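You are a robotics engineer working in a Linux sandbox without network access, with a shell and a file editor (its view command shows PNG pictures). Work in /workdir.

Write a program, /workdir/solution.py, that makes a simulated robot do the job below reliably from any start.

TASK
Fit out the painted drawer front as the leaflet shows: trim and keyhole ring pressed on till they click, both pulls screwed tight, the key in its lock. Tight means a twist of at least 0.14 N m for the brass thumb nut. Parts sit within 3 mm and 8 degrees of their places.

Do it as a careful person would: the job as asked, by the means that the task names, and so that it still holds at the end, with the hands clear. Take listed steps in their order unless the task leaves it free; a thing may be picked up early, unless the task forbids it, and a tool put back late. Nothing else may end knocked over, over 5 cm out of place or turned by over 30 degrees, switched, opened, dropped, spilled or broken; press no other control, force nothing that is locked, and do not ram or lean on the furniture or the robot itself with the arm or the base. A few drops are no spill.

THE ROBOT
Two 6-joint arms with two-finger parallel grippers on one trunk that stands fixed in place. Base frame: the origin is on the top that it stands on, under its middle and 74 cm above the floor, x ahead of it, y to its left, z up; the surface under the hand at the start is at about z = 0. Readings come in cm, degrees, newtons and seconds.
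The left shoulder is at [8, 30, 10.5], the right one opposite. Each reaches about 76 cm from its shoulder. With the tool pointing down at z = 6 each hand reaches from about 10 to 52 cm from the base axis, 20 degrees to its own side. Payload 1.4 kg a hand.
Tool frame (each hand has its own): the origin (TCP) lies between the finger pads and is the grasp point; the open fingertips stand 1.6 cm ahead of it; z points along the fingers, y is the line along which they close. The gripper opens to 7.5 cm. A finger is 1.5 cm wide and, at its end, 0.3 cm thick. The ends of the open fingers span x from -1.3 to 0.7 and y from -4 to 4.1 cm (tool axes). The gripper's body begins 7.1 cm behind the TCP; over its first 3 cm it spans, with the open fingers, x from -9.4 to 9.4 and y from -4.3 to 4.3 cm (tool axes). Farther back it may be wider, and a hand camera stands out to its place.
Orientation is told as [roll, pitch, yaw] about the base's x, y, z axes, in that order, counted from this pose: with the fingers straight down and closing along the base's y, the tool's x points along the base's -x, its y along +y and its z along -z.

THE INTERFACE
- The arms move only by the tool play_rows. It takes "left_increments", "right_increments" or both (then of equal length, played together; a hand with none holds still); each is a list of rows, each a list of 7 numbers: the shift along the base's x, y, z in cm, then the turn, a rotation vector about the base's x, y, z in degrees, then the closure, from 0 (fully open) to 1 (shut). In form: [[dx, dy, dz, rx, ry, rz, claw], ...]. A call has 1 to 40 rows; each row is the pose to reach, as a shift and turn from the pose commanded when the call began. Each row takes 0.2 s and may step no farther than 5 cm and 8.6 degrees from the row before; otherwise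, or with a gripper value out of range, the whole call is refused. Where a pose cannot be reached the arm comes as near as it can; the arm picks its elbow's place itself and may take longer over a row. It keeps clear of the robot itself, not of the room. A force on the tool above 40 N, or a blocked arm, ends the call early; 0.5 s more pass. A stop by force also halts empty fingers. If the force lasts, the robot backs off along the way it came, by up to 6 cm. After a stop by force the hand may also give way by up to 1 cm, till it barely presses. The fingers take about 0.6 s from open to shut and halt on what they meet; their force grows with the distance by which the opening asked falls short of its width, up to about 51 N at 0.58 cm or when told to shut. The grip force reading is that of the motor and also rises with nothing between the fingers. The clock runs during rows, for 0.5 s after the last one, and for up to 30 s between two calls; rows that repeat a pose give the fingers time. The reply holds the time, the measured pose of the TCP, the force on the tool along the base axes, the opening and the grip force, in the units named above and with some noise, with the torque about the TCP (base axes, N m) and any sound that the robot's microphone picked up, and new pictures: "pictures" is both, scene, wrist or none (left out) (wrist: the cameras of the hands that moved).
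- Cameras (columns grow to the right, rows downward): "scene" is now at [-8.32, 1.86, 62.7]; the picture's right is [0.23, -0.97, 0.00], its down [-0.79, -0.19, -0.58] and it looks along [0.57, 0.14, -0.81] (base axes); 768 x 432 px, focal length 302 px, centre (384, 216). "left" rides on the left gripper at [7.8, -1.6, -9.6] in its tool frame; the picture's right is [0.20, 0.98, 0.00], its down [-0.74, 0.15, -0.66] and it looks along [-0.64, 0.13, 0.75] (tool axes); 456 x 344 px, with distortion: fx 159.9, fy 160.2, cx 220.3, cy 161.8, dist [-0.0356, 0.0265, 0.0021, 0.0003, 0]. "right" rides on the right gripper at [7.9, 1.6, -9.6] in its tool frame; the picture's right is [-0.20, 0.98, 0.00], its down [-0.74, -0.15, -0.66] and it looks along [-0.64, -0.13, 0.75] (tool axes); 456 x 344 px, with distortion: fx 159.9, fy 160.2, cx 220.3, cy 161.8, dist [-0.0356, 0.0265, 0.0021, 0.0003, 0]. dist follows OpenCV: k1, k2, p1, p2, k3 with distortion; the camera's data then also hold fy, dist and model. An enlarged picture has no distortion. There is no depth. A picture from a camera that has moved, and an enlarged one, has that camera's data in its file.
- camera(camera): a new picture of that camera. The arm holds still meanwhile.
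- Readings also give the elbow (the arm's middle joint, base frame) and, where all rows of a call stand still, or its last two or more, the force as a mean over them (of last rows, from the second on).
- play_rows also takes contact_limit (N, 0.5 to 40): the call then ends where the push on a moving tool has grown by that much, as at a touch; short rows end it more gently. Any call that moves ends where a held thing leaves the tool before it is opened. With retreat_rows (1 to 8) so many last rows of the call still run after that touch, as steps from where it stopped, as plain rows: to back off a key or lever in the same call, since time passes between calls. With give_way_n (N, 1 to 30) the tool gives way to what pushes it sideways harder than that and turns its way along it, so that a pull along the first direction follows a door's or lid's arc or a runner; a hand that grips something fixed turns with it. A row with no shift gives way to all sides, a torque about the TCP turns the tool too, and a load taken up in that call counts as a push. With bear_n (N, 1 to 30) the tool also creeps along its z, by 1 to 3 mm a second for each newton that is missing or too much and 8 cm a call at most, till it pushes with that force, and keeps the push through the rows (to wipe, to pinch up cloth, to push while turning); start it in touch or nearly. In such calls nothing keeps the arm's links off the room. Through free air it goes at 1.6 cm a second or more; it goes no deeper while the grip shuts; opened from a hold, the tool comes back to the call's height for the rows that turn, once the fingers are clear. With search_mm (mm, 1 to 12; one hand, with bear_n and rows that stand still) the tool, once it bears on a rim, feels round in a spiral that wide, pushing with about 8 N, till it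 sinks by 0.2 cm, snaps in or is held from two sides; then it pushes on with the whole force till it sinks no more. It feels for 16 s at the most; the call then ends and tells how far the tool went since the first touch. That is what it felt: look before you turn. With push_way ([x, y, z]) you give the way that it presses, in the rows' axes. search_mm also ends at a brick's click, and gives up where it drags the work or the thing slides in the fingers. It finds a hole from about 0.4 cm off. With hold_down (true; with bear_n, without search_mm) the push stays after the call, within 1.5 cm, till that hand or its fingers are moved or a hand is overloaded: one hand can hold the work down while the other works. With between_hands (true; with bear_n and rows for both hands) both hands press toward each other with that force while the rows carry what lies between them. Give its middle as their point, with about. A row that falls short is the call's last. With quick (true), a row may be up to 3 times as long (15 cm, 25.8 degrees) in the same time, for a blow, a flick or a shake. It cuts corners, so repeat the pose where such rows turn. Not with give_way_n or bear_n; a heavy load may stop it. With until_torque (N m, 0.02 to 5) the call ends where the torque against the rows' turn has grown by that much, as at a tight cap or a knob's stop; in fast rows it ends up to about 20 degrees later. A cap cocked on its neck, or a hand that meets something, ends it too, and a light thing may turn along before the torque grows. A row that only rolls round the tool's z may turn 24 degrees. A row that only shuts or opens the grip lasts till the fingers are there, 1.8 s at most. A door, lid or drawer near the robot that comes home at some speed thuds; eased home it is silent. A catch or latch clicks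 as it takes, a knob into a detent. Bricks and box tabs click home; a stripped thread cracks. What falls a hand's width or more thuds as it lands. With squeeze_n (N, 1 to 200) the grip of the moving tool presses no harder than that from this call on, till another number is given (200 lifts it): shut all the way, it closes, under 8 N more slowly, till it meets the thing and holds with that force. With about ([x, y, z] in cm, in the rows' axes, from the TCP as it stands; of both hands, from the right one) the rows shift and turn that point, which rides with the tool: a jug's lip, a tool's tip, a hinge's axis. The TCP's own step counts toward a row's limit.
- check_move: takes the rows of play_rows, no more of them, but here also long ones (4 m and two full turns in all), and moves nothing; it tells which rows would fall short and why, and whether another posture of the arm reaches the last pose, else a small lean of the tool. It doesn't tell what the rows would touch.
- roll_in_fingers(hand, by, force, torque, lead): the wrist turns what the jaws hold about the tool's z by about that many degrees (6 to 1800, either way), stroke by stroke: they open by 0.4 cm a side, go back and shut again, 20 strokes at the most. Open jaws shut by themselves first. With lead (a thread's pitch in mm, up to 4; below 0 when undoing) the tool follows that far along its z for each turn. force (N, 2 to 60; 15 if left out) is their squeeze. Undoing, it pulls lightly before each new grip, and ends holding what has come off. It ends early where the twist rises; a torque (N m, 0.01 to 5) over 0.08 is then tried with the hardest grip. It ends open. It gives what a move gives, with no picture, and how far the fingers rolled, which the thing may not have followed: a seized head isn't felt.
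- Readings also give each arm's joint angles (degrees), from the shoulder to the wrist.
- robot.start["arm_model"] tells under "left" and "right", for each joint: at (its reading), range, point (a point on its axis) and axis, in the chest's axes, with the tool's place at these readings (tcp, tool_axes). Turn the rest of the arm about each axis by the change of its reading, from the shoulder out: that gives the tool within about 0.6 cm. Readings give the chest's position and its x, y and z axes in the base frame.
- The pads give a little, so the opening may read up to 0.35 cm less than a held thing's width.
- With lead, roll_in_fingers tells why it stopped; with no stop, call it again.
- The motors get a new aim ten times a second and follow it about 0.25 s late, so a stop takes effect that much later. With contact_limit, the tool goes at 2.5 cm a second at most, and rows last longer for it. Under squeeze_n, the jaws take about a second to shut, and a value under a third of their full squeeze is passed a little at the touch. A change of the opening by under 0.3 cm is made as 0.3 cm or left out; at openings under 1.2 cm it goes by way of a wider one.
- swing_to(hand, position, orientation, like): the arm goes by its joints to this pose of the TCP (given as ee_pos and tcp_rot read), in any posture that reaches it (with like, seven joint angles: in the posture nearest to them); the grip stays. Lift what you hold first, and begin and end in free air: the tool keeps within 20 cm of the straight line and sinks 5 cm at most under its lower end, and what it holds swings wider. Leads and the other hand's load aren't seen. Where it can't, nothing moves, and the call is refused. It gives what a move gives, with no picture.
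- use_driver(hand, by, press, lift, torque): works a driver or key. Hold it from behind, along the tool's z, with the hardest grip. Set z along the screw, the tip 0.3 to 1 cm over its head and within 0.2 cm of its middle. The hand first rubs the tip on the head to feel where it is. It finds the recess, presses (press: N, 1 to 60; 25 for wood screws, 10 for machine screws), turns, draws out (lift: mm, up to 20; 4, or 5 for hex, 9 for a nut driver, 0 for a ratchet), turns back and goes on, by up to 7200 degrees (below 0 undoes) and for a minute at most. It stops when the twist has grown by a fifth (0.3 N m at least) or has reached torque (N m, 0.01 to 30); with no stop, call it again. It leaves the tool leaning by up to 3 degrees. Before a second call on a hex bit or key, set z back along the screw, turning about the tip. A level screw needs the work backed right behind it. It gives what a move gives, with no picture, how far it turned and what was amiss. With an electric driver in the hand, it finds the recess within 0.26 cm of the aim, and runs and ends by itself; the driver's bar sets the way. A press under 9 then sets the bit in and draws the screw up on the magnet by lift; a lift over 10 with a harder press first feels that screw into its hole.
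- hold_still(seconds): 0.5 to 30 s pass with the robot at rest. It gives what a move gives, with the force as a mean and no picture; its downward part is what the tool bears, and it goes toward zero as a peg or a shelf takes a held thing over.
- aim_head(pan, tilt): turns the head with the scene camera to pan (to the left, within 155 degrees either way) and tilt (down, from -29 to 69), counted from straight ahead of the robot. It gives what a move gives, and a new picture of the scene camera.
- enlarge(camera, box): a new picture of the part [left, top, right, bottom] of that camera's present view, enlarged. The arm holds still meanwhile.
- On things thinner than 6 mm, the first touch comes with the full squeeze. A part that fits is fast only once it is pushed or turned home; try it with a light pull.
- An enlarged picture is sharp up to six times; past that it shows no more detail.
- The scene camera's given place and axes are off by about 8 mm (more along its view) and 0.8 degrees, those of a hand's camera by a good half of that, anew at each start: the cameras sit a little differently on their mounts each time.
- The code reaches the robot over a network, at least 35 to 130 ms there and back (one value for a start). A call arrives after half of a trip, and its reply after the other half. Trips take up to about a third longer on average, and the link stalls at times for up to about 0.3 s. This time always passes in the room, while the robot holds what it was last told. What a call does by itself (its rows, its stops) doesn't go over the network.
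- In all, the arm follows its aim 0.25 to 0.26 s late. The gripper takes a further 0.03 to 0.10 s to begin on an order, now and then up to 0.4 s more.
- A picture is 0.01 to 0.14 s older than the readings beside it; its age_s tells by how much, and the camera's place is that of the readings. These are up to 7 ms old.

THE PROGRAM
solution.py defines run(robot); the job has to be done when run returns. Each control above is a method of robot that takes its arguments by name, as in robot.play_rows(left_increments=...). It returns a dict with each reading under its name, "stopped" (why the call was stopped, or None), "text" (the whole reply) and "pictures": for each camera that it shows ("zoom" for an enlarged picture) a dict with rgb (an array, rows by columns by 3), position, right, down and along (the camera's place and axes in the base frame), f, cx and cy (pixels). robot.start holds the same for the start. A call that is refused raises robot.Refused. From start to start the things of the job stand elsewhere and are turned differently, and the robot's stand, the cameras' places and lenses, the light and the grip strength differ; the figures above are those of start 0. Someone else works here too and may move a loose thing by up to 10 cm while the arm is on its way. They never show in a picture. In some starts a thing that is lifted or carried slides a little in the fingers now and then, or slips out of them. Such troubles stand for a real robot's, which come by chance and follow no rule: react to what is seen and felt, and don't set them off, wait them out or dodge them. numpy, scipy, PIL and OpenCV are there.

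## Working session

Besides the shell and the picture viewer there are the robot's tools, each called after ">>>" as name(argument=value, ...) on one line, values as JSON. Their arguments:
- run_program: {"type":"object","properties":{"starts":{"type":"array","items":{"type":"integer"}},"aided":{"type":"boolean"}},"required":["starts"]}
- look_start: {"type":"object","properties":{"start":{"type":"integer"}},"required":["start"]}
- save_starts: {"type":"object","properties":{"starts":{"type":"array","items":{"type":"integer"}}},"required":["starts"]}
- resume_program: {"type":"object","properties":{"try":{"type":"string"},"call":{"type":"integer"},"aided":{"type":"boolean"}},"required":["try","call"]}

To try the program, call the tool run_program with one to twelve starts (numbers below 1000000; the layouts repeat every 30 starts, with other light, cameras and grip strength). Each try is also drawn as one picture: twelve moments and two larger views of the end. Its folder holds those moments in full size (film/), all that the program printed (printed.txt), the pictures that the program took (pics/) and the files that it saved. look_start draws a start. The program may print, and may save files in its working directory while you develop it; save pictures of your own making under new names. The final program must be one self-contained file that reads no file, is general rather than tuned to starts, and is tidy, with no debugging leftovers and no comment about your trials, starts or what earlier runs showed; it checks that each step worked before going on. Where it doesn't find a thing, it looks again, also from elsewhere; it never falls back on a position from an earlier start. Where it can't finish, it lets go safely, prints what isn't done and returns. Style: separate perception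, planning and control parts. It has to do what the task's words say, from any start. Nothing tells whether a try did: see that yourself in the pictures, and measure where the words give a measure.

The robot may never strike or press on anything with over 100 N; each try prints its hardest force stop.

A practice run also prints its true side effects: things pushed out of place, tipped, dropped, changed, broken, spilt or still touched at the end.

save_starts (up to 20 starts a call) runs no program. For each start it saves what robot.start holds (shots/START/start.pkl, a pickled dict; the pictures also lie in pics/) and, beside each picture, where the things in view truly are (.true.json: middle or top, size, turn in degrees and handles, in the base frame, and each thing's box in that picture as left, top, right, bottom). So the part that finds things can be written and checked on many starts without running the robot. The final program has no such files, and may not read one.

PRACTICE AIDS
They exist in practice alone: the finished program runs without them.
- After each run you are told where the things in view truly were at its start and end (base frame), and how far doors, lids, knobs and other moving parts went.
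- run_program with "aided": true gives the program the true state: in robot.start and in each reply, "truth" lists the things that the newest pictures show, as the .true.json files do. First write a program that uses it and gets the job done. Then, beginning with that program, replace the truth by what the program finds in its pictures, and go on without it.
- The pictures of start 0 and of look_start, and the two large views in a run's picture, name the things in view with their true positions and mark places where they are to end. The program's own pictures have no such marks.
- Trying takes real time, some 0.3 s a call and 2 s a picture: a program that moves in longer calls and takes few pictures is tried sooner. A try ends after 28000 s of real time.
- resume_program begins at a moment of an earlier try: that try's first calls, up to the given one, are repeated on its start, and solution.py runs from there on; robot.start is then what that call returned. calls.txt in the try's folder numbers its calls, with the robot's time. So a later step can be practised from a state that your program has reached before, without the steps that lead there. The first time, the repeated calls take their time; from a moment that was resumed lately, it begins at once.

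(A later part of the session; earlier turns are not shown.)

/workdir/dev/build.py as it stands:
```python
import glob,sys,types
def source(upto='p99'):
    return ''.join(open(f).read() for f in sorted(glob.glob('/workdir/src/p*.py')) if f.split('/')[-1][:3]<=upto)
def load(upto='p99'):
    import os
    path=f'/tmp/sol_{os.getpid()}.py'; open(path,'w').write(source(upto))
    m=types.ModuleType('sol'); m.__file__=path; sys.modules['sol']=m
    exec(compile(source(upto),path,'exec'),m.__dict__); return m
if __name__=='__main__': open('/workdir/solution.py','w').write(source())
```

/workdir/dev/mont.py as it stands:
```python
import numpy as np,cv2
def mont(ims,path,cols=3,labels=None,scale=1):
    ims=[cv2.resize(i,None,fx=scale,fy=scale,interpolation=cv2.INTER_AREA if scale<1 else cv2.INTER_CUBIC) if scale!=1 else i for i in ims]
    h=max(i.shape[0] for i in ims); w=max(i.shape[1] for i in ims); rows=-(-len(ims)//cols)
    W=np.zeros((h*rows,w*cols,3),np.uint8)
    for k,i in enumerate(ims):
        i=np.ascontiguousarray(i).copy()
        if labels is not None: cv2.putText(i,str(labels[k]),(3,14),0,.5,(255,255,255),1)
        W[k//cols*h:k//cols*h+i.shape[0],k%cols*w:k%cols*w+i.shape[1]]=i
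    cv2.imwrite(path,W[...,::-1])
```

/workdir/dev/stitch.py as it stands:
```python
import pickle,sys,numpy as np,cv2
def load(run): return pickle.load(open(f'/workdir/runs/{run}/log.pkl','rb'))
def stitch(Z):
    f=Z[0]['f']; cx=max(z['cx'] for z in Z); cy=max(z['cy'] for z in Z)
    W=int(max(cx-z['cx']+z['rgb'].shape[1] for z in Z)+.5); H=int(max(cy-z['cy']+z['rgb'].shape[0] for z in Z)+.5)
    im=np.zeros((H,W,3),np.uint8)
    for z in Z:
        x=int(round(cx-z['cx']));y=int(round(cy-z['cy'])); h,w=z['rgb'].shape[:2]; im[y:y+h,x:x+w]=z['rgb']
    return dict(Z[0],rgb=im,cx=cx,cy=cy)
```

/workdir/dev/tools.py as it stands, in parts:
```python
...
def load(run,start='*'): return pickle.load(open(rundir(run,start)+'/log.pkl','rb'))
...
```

View /workdir/pics/o.png

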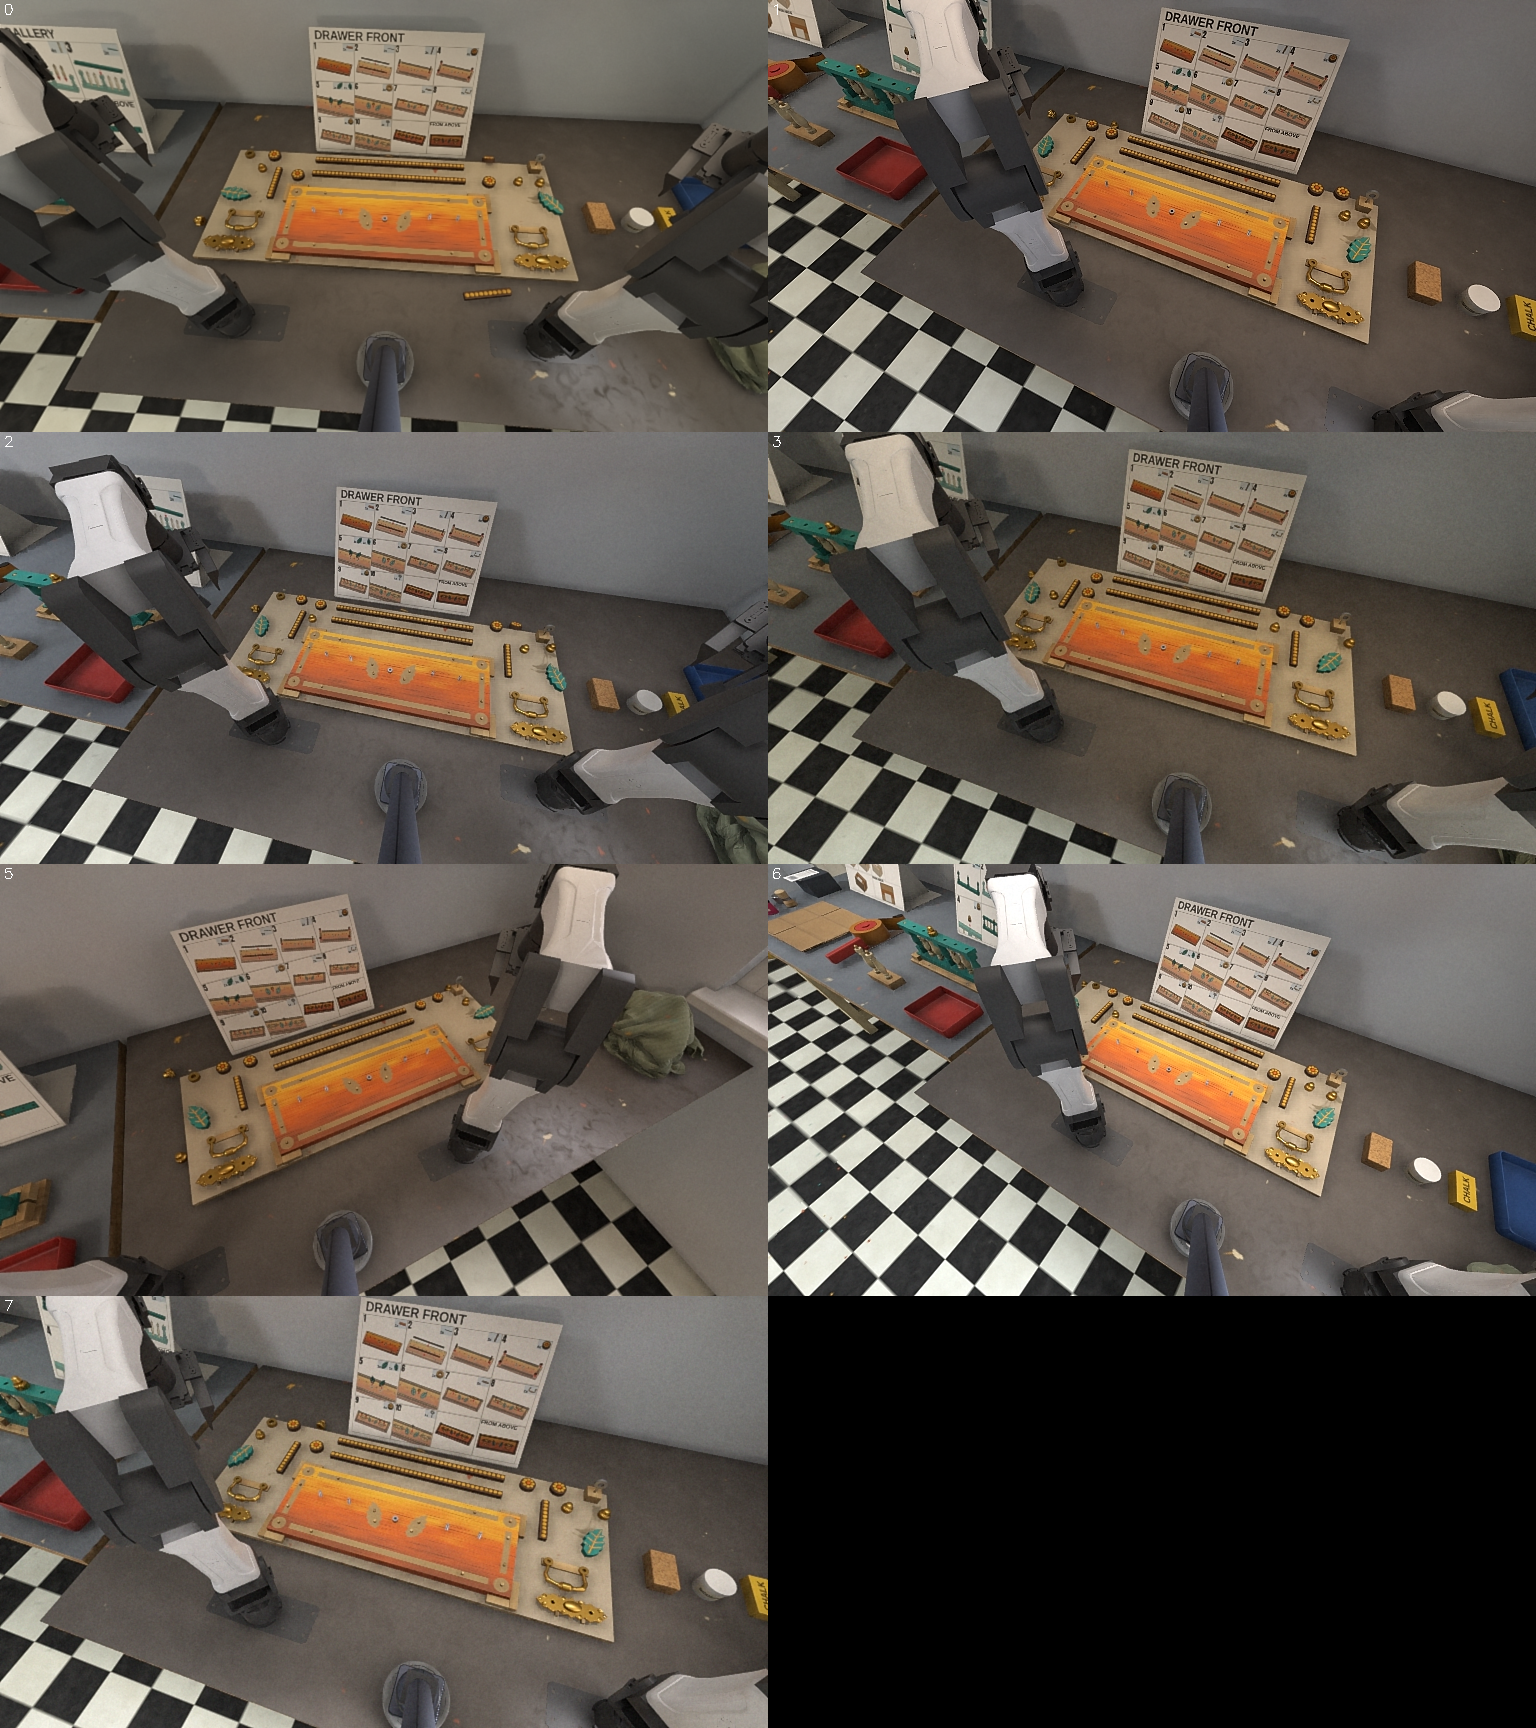

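View /workdir/pics/o2.png

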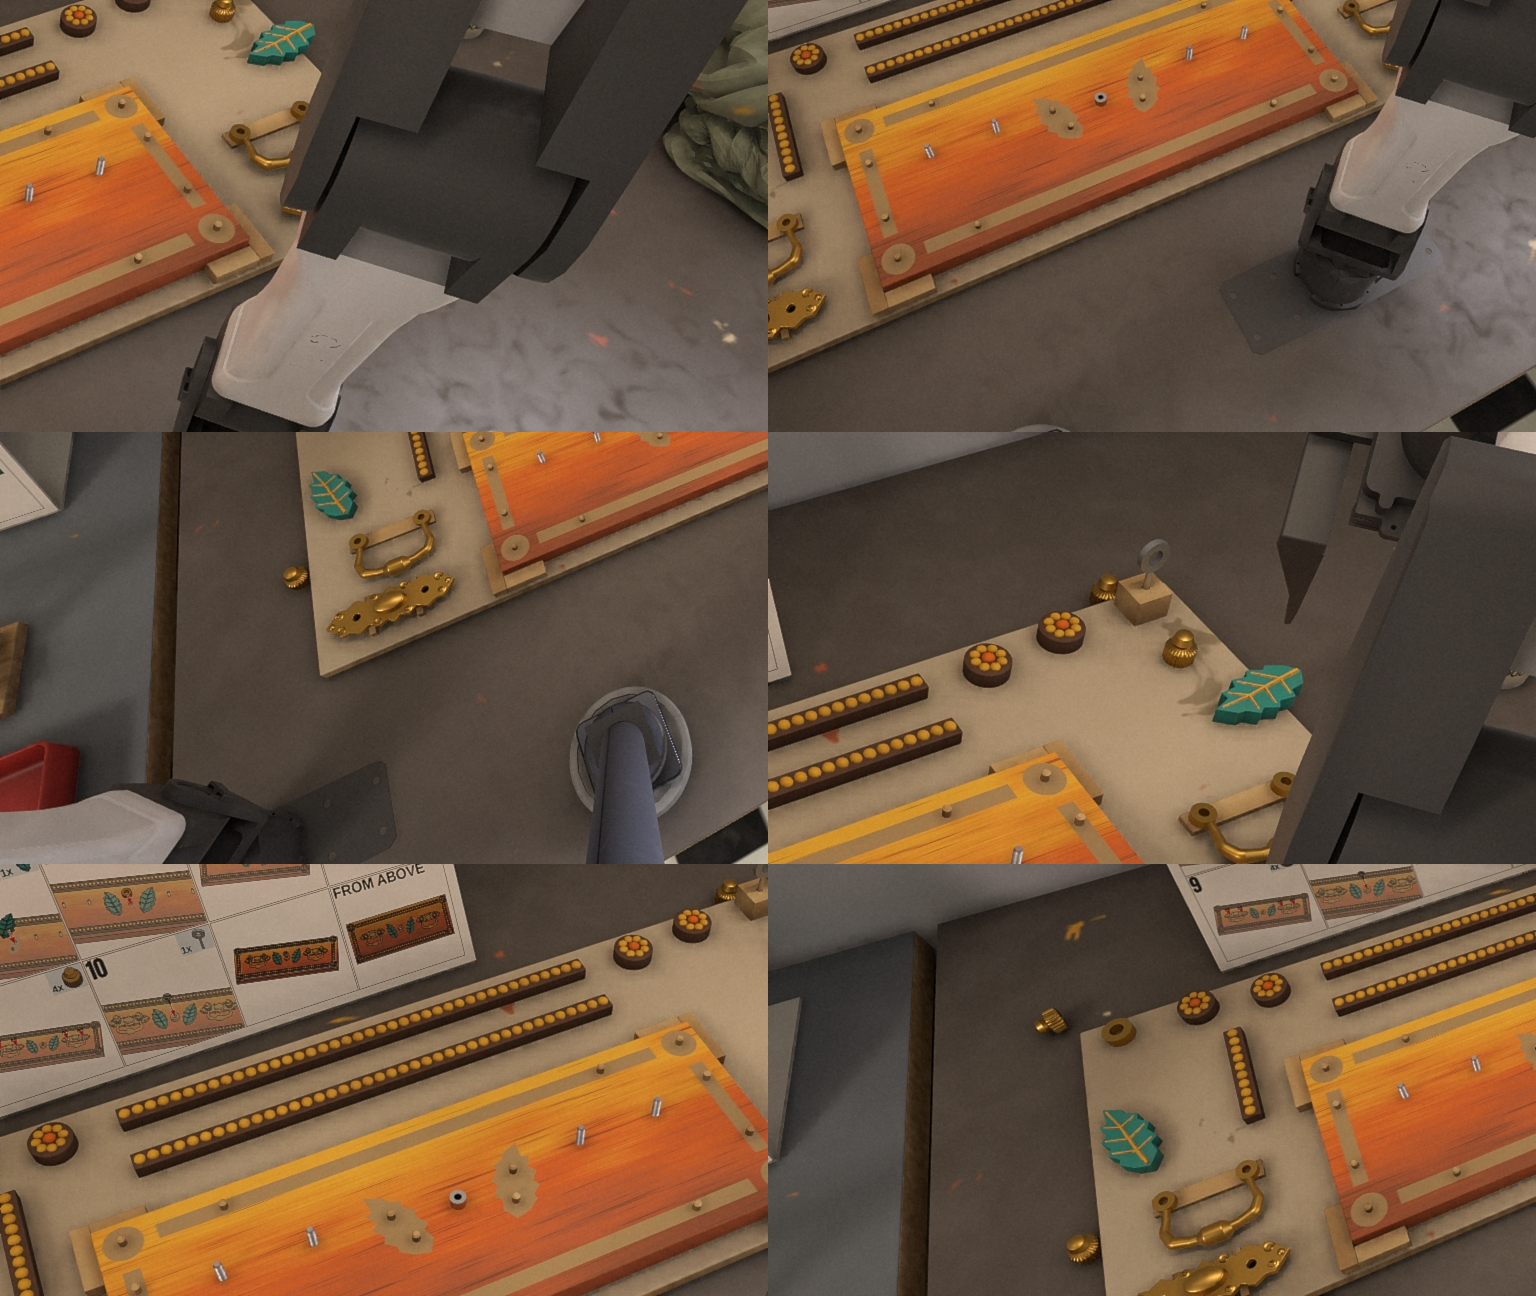

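```bash
cd /workdir && cat > /tmp/a.py <<'E'
import sys,json; sys.path.insert(0,'dev')
from tools import *
for s in range(20):
    th={}
    for f in glob.glob(f'shots/{s}/pics/*.true.json'):
        j=json.load(open(f)); j=j['things'] if isinstance(j,dict) else j
        for t in j: th[(t['name'],tuple(t.get('centre',t.get('top'))))]=t
    th=list(th.values())
    pl=[t['centre'] for t in th if 'plate' in t['name']]
    k=np.mean(pl,0)+[7.2,0,0]; k[2]=3.4
    if s==0: print(th[0])
    out=[]
    for t in th:
        c=np.array(t.get('centre',t.get('top')))-k
        n=t['name'].split()[-1]
        if n in('plate','pull'): continue
        if t.get('tilt',0)>3 or c[0]>21.5 or c[0]<-9 or abs(c[1])>41: out.append(f"{t['name'].split()[0][:2]}{n[:4]}({c[0]:.1f},{c[1]:.1f},{c[2]:.1f} y{t.get('yaw',0):.0f} t{t.get('tilt',0):.0f})")
    print(s,k[:2].round(1),len(pl),len(th),' '.join(out))
E
python3 /tmp/a.py; grep -v "^  look\|^  fix\|^  held" runs/012_start12/printed.txt | cut -c1-170 | head -70
```

```text
{'name': 'brass back plate', 'centre': [22.0, 36.5, 2.9], 'size': [12.0, 3.8, 1.4], 'yaw': -90.0, 'tilt': 0, 'foot_top_z': [2.2, 3.7]}
0 [29.2  2. ] 2 16 brnut(-1.3,44.6,-2.3 y173 t90) shmoul(-14.6,-22.5,-2.7 y-170 t0)
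1 [29.2 17. ] 2 16 brnut(23.6,26.6,-2.2 y-164 t0) brnut(20.5,45.6,-2.4 y36 t120)
2 [24.2  7. ] 2 16 brnut(14.6,44.6,-2.3 y3 t90) corose(21.8,-26.4,-1.3 y-6 t0)
3 [29.2 12. ] 2 16 brnut(15.1,43.2,-2.2 y-101 t0)
4 [29.2 22. ] 2 16 brnut(17.6,45.0,-2.5 y-121 t120)
5 [ 29.2 -18. ] 2 16 brnut(24.9,44.6,-2.3 y-164 t90) brnut(0.6,43.4,-2.2 y51 t0) shmoul(-13.8,-36.7,-2.0 y146 t12)
6 [29.2 22. ] 2 16 brnut(19.9,43.2,-2.2 y153 t0)
7 [29.2 12. ] 2 16 brnut(24.7,26.8,-2.3 y-93 t90)
8 [29.2  2. ] 2 16 brnut(21.0,43.3,-2.2 y27 t0)
9 [24.2  7. ] 2 16 brnut(20.1,43.2,-2.2 y-65 t0)
10 [24.2 12. ] 2 16 brnut(22.3,43.4,-2.3 y169 t90)
11 [29.2 17. ] 2 16 corose(26.9,25.8,-2.7 y139 t180) brnut(27.6,43.1,-2.5 y-91 t120) brnut(15.1,43.3,-2.2 y-10 t0)
12 [29.2  2. ] 2 16 brnut(1.8,47.4,-2.4 y-166 t120) shmoul(-12.2,-29.4,-2.7 y177 t0)
13 [29.2 12. ] 2 16 brnut(1.0,45.0,-2.5 y16 t120)
14 [29.2  2. ] 2 16 corose(-0.4,41.7,-1.3 y-113 t0) brnut(18.6,44.7,-2.3 y1 t90) corose(23.4,-32.0,-1.9 y164 t35)
15 [29.2  2. ] 2 16 corose(20.3,42.9,-1.8 y-109 t38) shmoul(-14.5,-16.6,-2.7 y177 t0)
16 [29.2 12. ] 2 16 corose(23.2,42.2,-1.8 y95 t39) brnut(-0.9,45.5,-2.5 y-134 t120) corose(20.9,-43.0,-1.8 y56 t35)
17 [29.2 22. ] 2 16 corose(21.7,32.0,-1.3 y-75 t0) brnut(22.5,44.5,-2.3 y-180 t90) shmoul(-16.7,-30.1,-2.7 y94 t0)
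18 [24.2 12. ] 2 16 brnut(-0.9,45.0,-2.5 y28 t120)
19 [29.2 17. ] 2 16 
mount [  8.493  -1.601 -10.359] 0.8134180212881588
mount [ 7.992  1.762 -8.499] 0.865043844795556
plan 0.7989638501564219 0.7352431342799665 seat turn 0 grasp yaw -90 lean 6 [-0.    0.21  1.76] 0.03s
PICK long moulding
  at [-0.04 -0.02 -0.21 -0.02  0.03  0.03]
  gap 1.52 51.0 []
  gap 1.52 []
  truth [([14.56, 0.1, 0.86], -90.0, 0), ([10.76, 29.0, -1.24], -90.0, 0), ([19.36, 0.0, -1.24], -90.0, 0), ([-12.24, -29.4, -2.64], 177.0, 0)]
PLACE
    [-0.09  0.03  0.58  0.24 -2.53  0.13] F [0.8 0.7 0.8] gap 1.52 ["stopped in row 3 (left hand): the force on the tool changed by as much as was asked; the commanded po
  bear 4
    [-0.05  0.01  0.12  0.03 -2.3   0.26] F [ 2.  -0.9  3.8] gap 1.52 []
  bear 8
    [-0.09 -0.05  0.1  -0.06 -0.58  0.04] F [ 0.8 -0.6  7. ] gap 1.52 []
  bear 14
    [-0.05 -0.04 -0.03 -0.5  -0.52  0.1 ] F [ 0.4  1.7 11.6] gap 1.52 ['heard: snap']
  bear 22
    [-0.04 -0.09 -0.08 -0.25  0.36  0.12] F [-0.5  0.  19. ] gap 1.52 []
  bear 30
    [-0.09 -0.12 -0.1  -0.41  0.05  0.14] F [-1.2  1.9 27. ] gap 1.55 []
  open [-2.7  2.3 26.1] []
  RESULT [-0.02 -0.07 -0.01 -0.14  0.83 -0.11] [([7.06, 0.0, 0.76], -90.0, 0), ([10.76, 29.0, -1.24], -90.0, 0), ([19.36, 0.0, -1.24], -90.0, 0), ([-12.24, -29.4, -2.64],
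plan 0.0038630195351298325 0.00016767270560130344 seat turn 0 grasp yaw -90 lean 0 [-0.   0.1  1.7] 0.03s
PICK short moulding
  at [ 0.03  0.16 -0.18 -0.18 -0.11 -0.01]
  gap 1.52 51.4 []
  gap 1.52 []
  truth [([7.06, 0.0, 0.76], -90.0, 0), ([10.86, 29.2, 0.66], -90.0, 0), ([19.36, 0.0, -1.24], -90.0, 0), ([-12.24, -29.4, -2.64], 177.0, 0)]
PLACE
    [ 0.03 -0.03  0.07 -0.22  0.05  0.02] F [ 0.2  0.4 -0.4] gap 1.52 ["stopped in row 8 (left hand): the force on the tool changed by as much as was asked; the commanded
  bear 4
    [ 0.06 -0.01  0.03 -0.21 -0.08  0.1 ] F [ 0.1 -0.7  5.3] gap 1.52 []
  bear 8
    [ 0.03 -0.01  0.02 -0.19  0.15  0.06] F [1.7 0.6 8.6] gap 1.52 []
  bear 14
    [ 0.06  0.02 -0.02 -0.24  0.08  0.03] F [ 2.2 -0.2 14.9] gap 1.52 []
  bear 22
    [ 0.1  -0.01 -0.16 -0.39  0.05  0.03] F [ 2.7  0.7 21.3] gap 1.52 ['heard: snap']
  bear 30
    [-0.15  0.05 -0.3  -1.2   0.95  0.13] F [ 1.   0.3 30. ] gap 1.52 []
  open [-0.3 -0.3 28.2] []
  RESULT [ 0.06 -0.01 -0.06 -0.86  1.14  0.08] [([7.06, 0.0, 0.76], -90.0, 0), ([-0.04, 22.1, 0.76], -90.0, 0), ([19.36, 0.0, -1.24], -90.0, 0), ([-12.24, -29.4, -2.64], 
plan 1.1294179307635352 0.057807409670121795 seat turn 0 grasp yaw 45 lean 0 [-0.07 -0.07  1.7 ] 0.06s
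PICK rosette
  at [ 0.1  -0.   -0.1  -0.2   0.03 -0.07]
  gap 3.2 51.0 []
  gap 3.2 []
  truth [([19.36, 24.9, 0.86], -90.0, 0), ([20.06, 31.5, -1.24], -90.0, 0), ([14.86, -27.7, -1.24], 102.0, 0)]
PLACE
    [-0.05 -0.06  0.14  0.1  -0.27  0.12] F [0.7 0.3 0.8] gap 3.2 ["stopped in row 6 (left hand): the force on the tool changed by as much as was asked; the commanded pos
  bear 4
    [ 0.02 -0.03  0.11 -0.16 -0.1   0.22] F [ 1.1 -1.   4.2] gap 3.2 []
  bear 8
    [ 0.02 -0.04 -0.07  0.1  -0.18  0.16] F [2.1 0.9 9.1] gap 3.2 ['heard: snap']
  bear 14
    [ 0.04  0.04 -0.1  -0.71  0.01  0.24] F [ 1.5 -0.6 13.2] gap 3.2 []
  bear 22
    [ 0.02  0.01 -0.13 -0.71 -0.16 -0.02] F [ 0.2  1.6 19.4] gap 3.2 []
  bear 30
    [-0.13  0.   -0.28 -1.06  0.51  0.03] F [ 1.3  1.5 29.1] gap 3.23 []
  open [ 0.2  0.9 27.8] []
  RESULT [ 0.02 -0.01 -0.05 -0.21  0.83 -0.5 ] [([7.06, 22.1, 0.76], -90.0, 0), ([20.06, 31.5, -1.24], -90.0, 0), ([14.86, -27.7, -1.24], 102.0, 0)]
plan 0.10380092588234775 0.00018740969876623087 seat turn 0 grasp yaw 22 lean 0 [-0.09 -0.04  1.7 ] 0.02s
PICK left leaf
  at [ 0.03 -0.08 -0.25 -0.36  0.38  0.1 ]
  gap 3.65 50.9 []
  gap 3.65 []
  truth [([8.26, 38.4, 0.66], -89.0, 0), ([8.06, -38.5, -1.34], -90.0, 0)]
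PLACE
    [ 0.02 -0.02  0.49 -0.26  0.18  0.07] F [-0.3  0.8  0.8] gap 3.65 ["stopped in row 6 (left hand): the force on the tool changed by as much as was asked; the commanded
```

```bash
cd /workdir && grep -v "^  look\|^  fix" runs/013_start12/printed.txt | cut -c1-200 | head -130; cat solution.py | tail -60
```

```text
mount [  8.494  -1.604 -10.357] 0.8183484133461132
mount [ 7.992  1.763 -8.5  ] 0.8590129953434811
plan 0.14593673200087495 0.14357336701505594 seat turn 1 grasp yaw -60 lean 0 [-0.05  0.09  1.7 ] 0.06s
PICK keyhole ring
  at [ 0.07 -0.05 -0.04  0.17 -0.15  0.61]
  gap 2.45 51.0 []
  held [ 0.01  0.02  0.03 -0.01 -0.09  0.06] m0.92 dH [ 0.05 -0.02 -0.04 -0.16  0.16 -0.3 ] m0.93 err [20.36 38.31 -2.18]
  gap 2.45 []
  held [ 0.08  0.08  0.09  0.06 -0.29  0.11] m0.89 dH [-0.01 -0.   -0.   -0.12  0.09  0.28] m0.93 err [20.5  38.36  0.32]
  truth []
PLACE
  held [-0.16  0.02 -0.03  0.35 -0.14 -0.24] m0.79 dH [-0.01  0.01  0.02  0.48 -0.36 -0.39] m0.95 err [-0.12  0.    2.24  0.71 -0.68 -0.53]
  held [ 0.02  0.01  0.    0.12 -0.12 -0.1 ] m0.79 dH [ 0.02 -0.01 -0.01 -0.3  -0.18  0.17] m0.97 err [ 0.19 -0.06  1.38 -0.5  -0.81  0.25]
  held [ 0.06  0.04 -0.02 -0.03  0.03  0.18] m0.80 dH [ 0.01  0.01 -0.01 -0.01 -0.09  0.22] m0.96 err [ 0.06  0.04  0.96 -0.06 -0.1   0.45]
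  held [ 0.08 -0.01  0.02 -0.11 -0.09  0.1 ] m0.81 dH [ 0.01 -0.01 -0.   -0.   -0.04 -0.33] m0.97 err [ 0.11 -0.02  1.07 -0.18 -0.09 -0.17]
    [ 0.04  0.11  0.99 -0.05  0.19 -0.07] F [-2.8  2.5 -1.5] gap 2.45 ["stopped in row 2 (left hand): the force on the tool changed by as much as was asked; the commanded pose now lies on the row's li
  held [-0.04 -0.05  0.   -0.02 -0.02 -0.12] m0.80 dH [-0.02 -0.    0.01  0.1   0.04 -0.36] m0.96 err [-0.02  0.06  1.01  0.03  0.21 -0.56]
  bear 4
    [-0.03 -0.08  0.69 -0.2   0.02 -0.65] F [ 0.8 -0.8  3.4] gap 2.45 []
  held [-0.01  0.1  -0.    0.18  0.07  0.08] m0.80 dH [ 0.01  0.01 -0.   -0.62 -0.34  0.22] m0.97 err [-0.02  0.04  0.68 -0.64 -0.26 -0.35]
  bear 8
    [-0.03  0.03  0.65 -0.71 -0.33 -0.35] F [ 2.2 -1.5  6.9] gap 2.45 []
  held [ 0.01  0.01  0.02  0.01 -0.01  0.  ] m0.80 dH [ 0.   -0.    0.01 -0.01 -0.15 -0.26] m0.96 err [-0.02  0.05  0.68 -0.72 -0.49 -0.61]
  bear 14
    [-0.03  0.06  0.62 -1.83 -1.37 -0.62] F [ 1.4 -1.2 11. ] gap 2.45 []
  held [ 0.01  0.    0.03  0.   -0.07  0.01] m0.78 dH [-0.   -0.01  0.02 -1.08 -1.17 -0.24] m0.96 err [-0.03  0.05  0.67 -2.9  -2.61 -0.86]
  bear 22
    [-0.08  0.05  0.1  -3.58 -3.07 -0.86] F [-0.6  0.3 16.8] gap 2.45 []
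  held [ 0.01  0.01  0.06 -0.06 -0.06  0.01] m0.76 dH [  0.03  -0.05   0.39 -13.01 -13.7    0.16] m0.97 err [ -0.04   0.01   0.54 -16.54 -16.94  -0.77]
  bear 30
    [ -0.07   0.04   0.24 -17.04 -17.28  -0.65] F [-1.   0.3 25.1] gap 2.45 []
  held [ 0.03 -0.04  0.13 -0.13 -0.22 -0.09] m0.77 dH [ 0.03 -0.02  0.13  0.14 -0.25 -0.38] m0.96 err [ -0.    -0.02   0.49 -17.09 -17.67  -1.18]
  relieve
    [  0.02  -0.1    0.67 -16.29 -16.92  -1.29] F [-1.8  1.8  6.9] gap 2.45 []
  open [-0.8  0.2  8.5] []
  RESULT [ 0.06 -0.06  0.16 -0.94 -1.54 -0.02] []
plan 0.3781776054711072 0.2887986675558743 seat turn 0 grasp yaw -90 lean 0 [-0.    0.1   1.25] 0.02s
PICK back plate
  at [-0.09 -0.06 -0.12  0.11  0.08 -0.02]
  gap 3.7 50.9 []
  held [ 0.02 -0.02  0.   -0.03 -0.04 -0.07] m0.82 dH [-0.02  0.02  0.04  0.2   0.6  -0.1 ] m0.78 err [-7.11 34.19 -1.34]
  gap 3.7 []
  held [ 0.08  0.02 -0.01  0.05 -0.19  0.01] m0.78 dH [-0.01  0.05  0.03  0.1  -0.06 -0.02] m0.79 err [-7.19 34.21  0.99]
  truth [([-7.3, 34.5, 1.9], -90.0, 1), ([-7.2, -34.5, -0.5], -90.0, 0)]
PLACE
  held [-0.01  0.03  0.05  0.05  0.02  0.01] m0.96 dH [ 0.01 -0.06 -0.07 -0.42  0.73  0.18] m0.83 err [ 0.2  -0.21  3.03 -0.65  0.41  0.34]
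  held [-0.01  0.03 -0.03  0.11  0.07  0.07] m0.95 dH [-0.   -0.   -0.01 -0.06 -0.03 -0.01] m0.83 err [-0.13  0.04  1.87  0.27  0.12 -0.2 ]
  held [ 0.01 -0.08  0.01 -0.03 -0.07 -0.22] m0.95 dH [ 0.   -0.02  0.    0.05 -0.04 -0.02] m0.82 err [-0.14  0.02  1.87  0.18  0.21 -0.14]
  held [-0.02 -0.01 -0.01  0.    0.05  0.  ] m0.96 dH [-0.    0.02 -0.   -0.07 -0.12  0.06] m0.82 err [ 0.03 -0.09  2.03 -0.09 -0.26  0.01]
    [ 0.06 -0.18  1.72 -0.31 -0.55  0.01] F [ 1.  -1.  -0.8] gap 3.7 []
  held [0.01 0.04 0.02 0.03 0.   0.08] m0.95 dH [ 0.01  0.01  0.01  0.02  0.22 -0.03] m0.82 err [ 0.08 -0.14  1.75 -0.26 -0.32  0.06]
    [ 0.11 -0.14  1.37 -0.38 -0.52  0.15] F [ 0.3 -0.4 -1.2] gap 3.7 []
  held [-0.02 -0.01  0.01  0.01  0.04 -0.06] m0.95 dH [-0.   -0.01 -0.   -0.07 -0.07 -0.  ] m0.82 err [ 0.1  -0.16  1.37 -0.44 -0.56  0.08]
    [ 0.08 -0.14  0.94 -0.45 -0.56  0.09] F [-0.1 -0.5 -0.3] gap 3.7 []
  held [-0.   -0.    0.01 -0.01  0.01 -0.  ] m0.95 dH [ 0.   -0.01 -0.02 -0.31 -0.06 -0.13] m0.79 err [ 0.08 -0.15  0.93 -0.77 -0.61 -0.04]
    [ 0.11 -0.16  0.54 -0.88 -0.61 -0.04] F [-0.3  0.2 -0.5] gap 3.7 []
  held [ 0.   -0.01  0.01  0.02 -0.03  0.  ] m0.94 dH [-0.01  0.01  0.02  0.35  0.16  0.1 ] m0.81 err [ 0.11 -0.17  0.56 -0.5  -0.48  0.06]
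  open [-0.5 -0.1  0.3] []
  RESULT [ 0.04 -0.12 -0.19 -1.24  1.8  -1.12] [([1.6, 13.5, 0.7], -91.0, 0), ([-7.2, -34.5, -0.5], -90.0, 0)]
plan 2.157817457055231 2.066774353038115 seat turn 0 grasp yaw -90 lean 12 [-4.3   0.32  1.4 ] 0.02s
PICK bail
  at [ 0.08 -0.01 -0.03 -0.09 -0.19 -0.07]
  gap 1.48 50.8 []
  held [-0.01 -0.03  0.   -0.05  0.01 -0.06] m0.79 dH [ 0.06 -0.04 -0.01 -0.02 -0.09 -0.06] m0.91 err [ 1.01 33.32 -1.52]
  gap 1.48 []
  held [ 0.11  0.08 -0.02  0.18 -0.22  0.  ] m0.80 dH [ 0.01  0.02 -0.    0.01 -0.13  0.01] m0.94 err [ 0.99 33.18  0.55]
  truth [([-1.1, 33.3, 0.9], -90.0, 0), ([-1.1, -33.5, -1.2], -90.0, 0)]
PLACE
  held [-0.02 -0.05  0.02  0.09 -0.11 -0.16] m0.84 dH [-0.   -0.01  0.01  0.01 -0.42 -0.02] m0.90 err [ 0.2  -0.26  2.92  0.04 -1.02 -0.4 ]
  held [-0.04  0.    0.02  0.1  -0.07 -0.  ] m0.82 dH [ 0.   -0.01 -0.01 -0.09 -0.1  -0.03] m0.89 err [ 0.01  0.09  1.6   0.43 -0.03  0.06]
  held [-0.01 -0.   -0.    0.02  0.02 -0.  ] m0.83 dH [ 0.    0.   -0.    0.01  0.02 -0.03] m0.88 err [ 0.06  0.08  1.58 -0.05  0.12  0.2 ]
  held [ 0.04  0.04 -0.01  0.02 -0.03  0.07] m0.83 dH [ 0.02  0.02 -0.01 -0.04 -0.02  0.02] m0.89 err [ 0.06  0.07  1.62 -0.08 -0.02  0.22]
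    [ 0.15  0.05  1.36 -0.29 -0.21  0.26] F [ 0.8  0.1 -0.5] gap 1.48 []
  held [ 0.01 -0.01  0.   -0.   -0.02 -0.02] m0.80 dH [-0.02 -0.02  0.01  0.05  0.01 -0.  ] m0.88 err [ 0.14  0.03  1.38 -0.25 -0.21  0.24]
    [ 0.03  0.03  0.94 -0.27 -0.2   0.15] F [-0.1 -0.9 -0.2] gap 1.48 []
  held [ 0.02  0.04 -0.    0.02 -0.01  0.09] m0.77 dH [-0.    0.01  0.01 -0.07  0.08 -0.07] m0.87 err [ 0.05  0.08  0.94 -0.32 -0.13  0.16]
    [ 0.08  0.06  0.38 -0.34  0.07  0.22] F [0.6 0.1 0.2] gap 1.48 []
  held [-0.01  0.    0.01  0.04 -0.03 -0.06] m0.76 dH [-0.01 -0.    0.01  0.04  0.1   0.02] m0.81 err [ 0.07  0.05  0.4  -0.25  0.15  0.18]
    [ 0.07  0.03  0.15 -0.27  0.05  0.1 ] F [-0.1  0.7  1.7] gap 1.48 []
  held [-0.    0.01  0.01 -0.03  0.01  0.07] m0.76 dH [-0.    0.01  0.01  0.18 -0.15  0.06] m0.80 err [ 0.06  0.05  0.18 -0.11 -0.09  0.23]
  open [-0.1 -0.3  0.3] []
  RESULT [ 0.08  0.03  0.16  0.02 -0.52  0.22] [([-0.4, 13.5, 0.8], -90.0, 0), ([-1.1, -33.5, -1.2], -90.0, 0)]
plan 0.46231495702591385 0.25388942267289444 seat turn 0 grasp yaw 90 lean 0 [-0.   -0.1   5.57] 0.02s
PICK key
  at [ 0.09  0.04  0.11  0.02 -0.26 -0.95]
  gap 0.42 51.1 []
  held [ 0.01  0.   -0.01  0.02 -0.02 -0.  ] m0.84 dH [-0.   -0.08 -0.01 -1.02  0.89  0.4 ] m0.46 err [ 20.2  -38.6   -1.96]
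  gap 0.42 []
  held [ 0.18  0.11 -0.06  0.01 -0.21  0.15] m0.81 dH [ 0.04  0.13  0.01  1.68 -0.56  0.03] m0.81 err [ 20.41 -38.58   1.84]
  truth [([20.5, -38.6, 4.8], -90.0, 1)]
PLACE
  held [ 0.06  0.03  0.03  0.16 -0.1  -0.13] m0.91 dH [ 0.01  0.01 -0.01  0.04  0.   -0.38] m0.52 err [ 0.21  0.11  3.49  1.03 -0.95 -0.98]
  held [ 0.01 -0.08 -0.02 -0.22 -0.08 -0.02] m0.92 dH [ 0.   -0.02  0.01 -0.   -0.19  0.09] m0.44 err [-0.04 -0.14  2.27 -0.31 -0.14  0.1 ]
  held [-0.02  0.    0.   -0.04  0.01  0.02] m0.91 dH [-0.01  0.01  0.01 -0.05  0.07  0.04] m0.33 err [-0.05 -0.15  2.04 -0.6   0.05  0.16]
  held [-0.09  0.03 -0.02 -0.11  0.04  0.16] m0.91 dH [-0.01  0.   -0.    0.09 -0.09 -0.05] m0.44 err [ 0.01 -0.05  1.98 -0.31 -0.01  0.07]
    [-0.08 -0.04  1.42 -0.47  0.01  0.17] F [0.4 0.3 0.9] gap 0.42 []
  held [ 0.05 -0.01 -0.02 -0.02 -0.04 -0.06] m0.91 dH [ 0.03 -0.01 -0.02 -0.24  0.06  0.05] m0.41 err [-0.   -0.06  1.39 -0.73  0.03  0.16]
    [ 0.   -0.07  0.83 -0.79  0.04  0.16] F [0.8 1.  0.2] gap 0.42 []
  held [-0.   -0.    0.02  0.    0.02 -0.  ] m0.90 dH [ 0.07  0.25  0.1   1.93 -0.62  0.32] m0.43 err [ 0.06  0.18  0.95  1.14 -0.56  0.47]
    [ 0.04  0.18  0.32  1.08 -0.44  0.47] F [-0.4  1.2  0.1] gap 0.42 []
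  held [ 0.01 -0.01 -0.02 -0.05 -0.01  0.  ] m0.89 dH [-0.02 -0.06 -0.07  0.8  -0.13 -0.05] m0.26 err [ 0.03  0.11  0.23  1.83 -0.59  0.42]
    [ 0.09  0.05  0.13  1.84 -0.59  0.32] F [0.5 1.  1. ] gap 0.42 ["stopped in row 3 (right hand): the force on the tool changed by as much as was asked; the commanded pose now lies on the row's line
  held [-0.05  0.04  0.01  0.02  0.01  0.08] m0.87 dH [-0.03 -0.14 -0.01 -1.97  0.28 -0.01] m0.27 err [ 0.01 -0.05  0.13 -0.11 -0.29  0.39]
    [-0.03 -0.04  0.13 -0.11 -0.29  0.39] F [-0.2  0.1  0.8] gap 0.42 ["stopped in row 2 (right hand): the force on the tool changed by as much as was asked; the commanded pose now lies on the row's l
  held [ 0.01 -0.01  0.   -0.01  0.    0.  ] m0.88 dH [ 0.01  0.    0.01  0.3   0.09 -0.1 ] m0.27 err [-0.02 -0.05  0.14  0.18 -0.2   0.29]
    [-0.03 -0.04  0.13  0.29 -0.2   0.28] F [-0.5 -0.1  0.3] gap 0.42 ["stopped in row 3 (right hand): the force on the tool changed by as much as was asked; the commanded pose now lies on the row's l
  held [-0.   -0.01  0.01 -0.01 -0.    0.  ] m0.88 dH [-0.01  0.01 -0.    0.09  0.26 -0.37] m0.23 err [-0.04 -0.04  0.14  0.37  0.05 -0.08]
  open [-0.5 -0.1 -0.2] []
  RESULT [ 0.02  0.1   0.02 -0.15  0.34 -0.69] [([0.4, 0.1, 1.7], -91.0, 2)]
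plan 0.33460405587936215 0.007134770367487062 seat turn 21 grasp yaw 0 lean 0 [-0.1   0.    1.65] 0.06s
PICK thumb nut
  at [-0.03 -0.06 -0.19 -0.05 -0.05 -1.48]
  gap 2.1 51.3 []
  held [-0.01  0.04 -0.    0.01  0.01  0.1 ] m0.95 dH [ 0.11 -0.1  -0.    0.28 -1.43  0.07] m0.69 err [15.2  38.87 -1.82]
  gap 2.1 []
  held [-0.02  0.07  0.01 -0.08 -0.02  0.09] m0.96 dH [ 0.02  0.01  0.03  0.71 -1.01  0.08] m0.64 err [15.13 38.85  0.22]
  truth [([1.8, 47.4, -2.4], -166.0, 120), ([15.3, 38.9, 1.2], 90.0, 1)]
  held [-0.03  0.01  0.06  0.01 -0.06 -0.06] m0.78 dH [-0.01  0.01 -0.   -0.23 -0.1  -0.02] m0.76 err [-0.03 -0.04  2.33 -0.33 -0.78 -0.23]
  held [-0.   -0.04  0.01 -0.02 -0.02 -0.03] m0.78 dH [ 0.04 -0.03 -0.05  0.1  -0.12  0.06] m0.76 err [ 0.03 -0.07  1.1   0.14 -0.05 -0.17]
  held [-0.06  0.01 -0.01  0.14  0.16 -0.  ] m0.79 dH [-0.11  0.11  0.05  0.62  0.32 -0.01] m0.75 err [-0.27  0.26  1.03  0.98  0.76 -0.07]
  held [-0.03  0.01  0.01  0.02  0.05 -0.01] m0.77 dH [ 0.04 -0.05 -0.08 -0.4  -0.77  0.29] m0.73 err [-0.03  0.03  0.87 -0.22 -0.41  0.31]
    [-0.07 -0.03  0.91 -0.22 -0.41  0.31] F [1.2 0.3 2.1] gap 2.05 ["stopped in row 3 (left hand): the force on the tool changed by as much as was asked; the commanded pose now lies on the row's line,
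  held [ 0.02  0.04 -0.02  0.02  0.01  0.  ] m0.77 dH [ 0.03  0.02 -0.01  0.16 -0.35  0.06] m0.75 err [-0.02  0.03  0.88 -0.03 -0.76  0.37]
    [ 0.    0.08  0.83 -0.04 -0.9   0.37] F [ 1.  -1.3  6.2] gap 2.05 []
  held [-0.01 -0.02  0.02 -0.06 -0.01 -0.  ] m0.78 dH [ 0.01 -0.02 -0.01  0.76  0.01  0.25] m0.73 err [ 0.01  0.03  0.84  0.66 -0.91  0.61]
NUT CALL 263
t: 233.9
left_ee_pos: [31.0, 18.94, 7.19]
left_tcp_rot: [-0.5, 2.9, -46.4]
left_contact_force: [0.4, 0.1, -0.6]
import sys
sys.path.insert(0,'/workdir/dev')
from exp2 import *
def run(robot):
    L0=load(13)[0][2]; W13=loadW(13)
    rob=Rec(robot); link=Link(rob); link.start=link.readings=L0; link.base=make_pose(position=(-29.2,-2,-3.4))
    a=Arm(link,'left'); a.mount=inverse(W13[0]['tool'])@W13[0]['views'][0].pose
    a.call('hold_still',seconds=.5); a.closure=0
    seat=NUT.seats[1]; scen=Shape(KIT.pieces+moved(PLATE.shape.pieces,PLATE.seats[0])+moved(BAIL.shape.pieces,BAIL.seats[0]))
    def nutz():
        v=[a.view(),a.view(around(NUT.shape,seat))]; b=a.pose(); f=a.locate(v,scen,in_hand=[(NUT.shape,inverse(b)@raised(seat,z))])
        F=fit_shape(v,NUT.shape,raised(seat,z),spread(np.array([.03,.03,.2]),.3),[14,9,6,4,3,2],behind=[(scen,np.eye(4))],in_front=[(gripper_shape(a.gap()),a.pose())])
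        tr=[(t['centre'],t['yaw']) for t in rob.log[-1][2].get('truth',[]) if 'nut' in t['name'] and t['centre'][2]>4]
        print('  look',step_between(b,a.pose()).round(2),'m%.2f'%f.match,'nut',(F.pose[:3,3]-seat[:3,3]).round(2),'m%.2f'%F.match,tr); return F.pose[2,3]-seat[2,3]
    z=.2
    try:
        fix(a,scen=scen); z=nutz()
        def G(yaw): 
            R=rotation(yaw*Z_AXIS)@FINGERS_DOWN; return make_pose(R,seat[:3,3]+[0,0,z+.65]-R@[0,0,1.05])
        yaws=np.arange(-180,181,5.); ok=a.linkage.slack(a.errors.angles_for(np.array([G(y) for y in yaws])))>0; print(yaws[ok]); hi,lo=yaws[ok].max(),yaws[ok].min()
        def roll(y0,y1,per,lead,**k):
            n=int(np.ceil(abs(y1-y0)/per)); r0=a.reading()
            ps=[a.errors.reading_for(G(y)) for y in np.linspace(y0,y1,n+1)[1:]]
            st=[np.zeros(6)]*lead+[step_between(r0,p) for p in ps]
            t=link.readings['t']; r=a.play(st,quick=True,**k)
            print('roll',y0,y1,'dt %.1f wall %.1f'%(r['t']-t,r['_wall']),'err',step_between(G(y1),a.pose()).round(2),'F',a.force().round(1),'M',a.read('moment'),a.gap(),a.read('grasp_force'),heard(r)); return r
        now=lambda: yaw_of(a.pose()@make_pose(FINGERS_DOWN))
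        a.closure=1-3.4/7.5; roll(now(),hi,20,2); z=nutz()
        for i in range(6):
            a.closure=1-(2.2-.2)/7.5; r=roll(hi,lo,18,2,until_torque=.2)
            if r['stopped']: break
            a.closure=1-3.4/7.5
            if i==0: a.set_gap(3.4); z=nutz()
            roll(lo,hi,24,2); z=nutz()
        print('STOP',len(rob.log)); a.set_gap(3.4); z=nutz(); roll(now(),hi,24,0); z=nutz(); a.set_gap(0)
        for i in range(14):
            r=a.play([np.array([0,0,0,0,0,-3.])]); print(round(now(),1),a.read('moment'),a.force().round(1),a.gap(),heard(r))
            if i in (4,8): nutz()
        a.set_gap(3.4); nutz()
    finally: rob.save()
```

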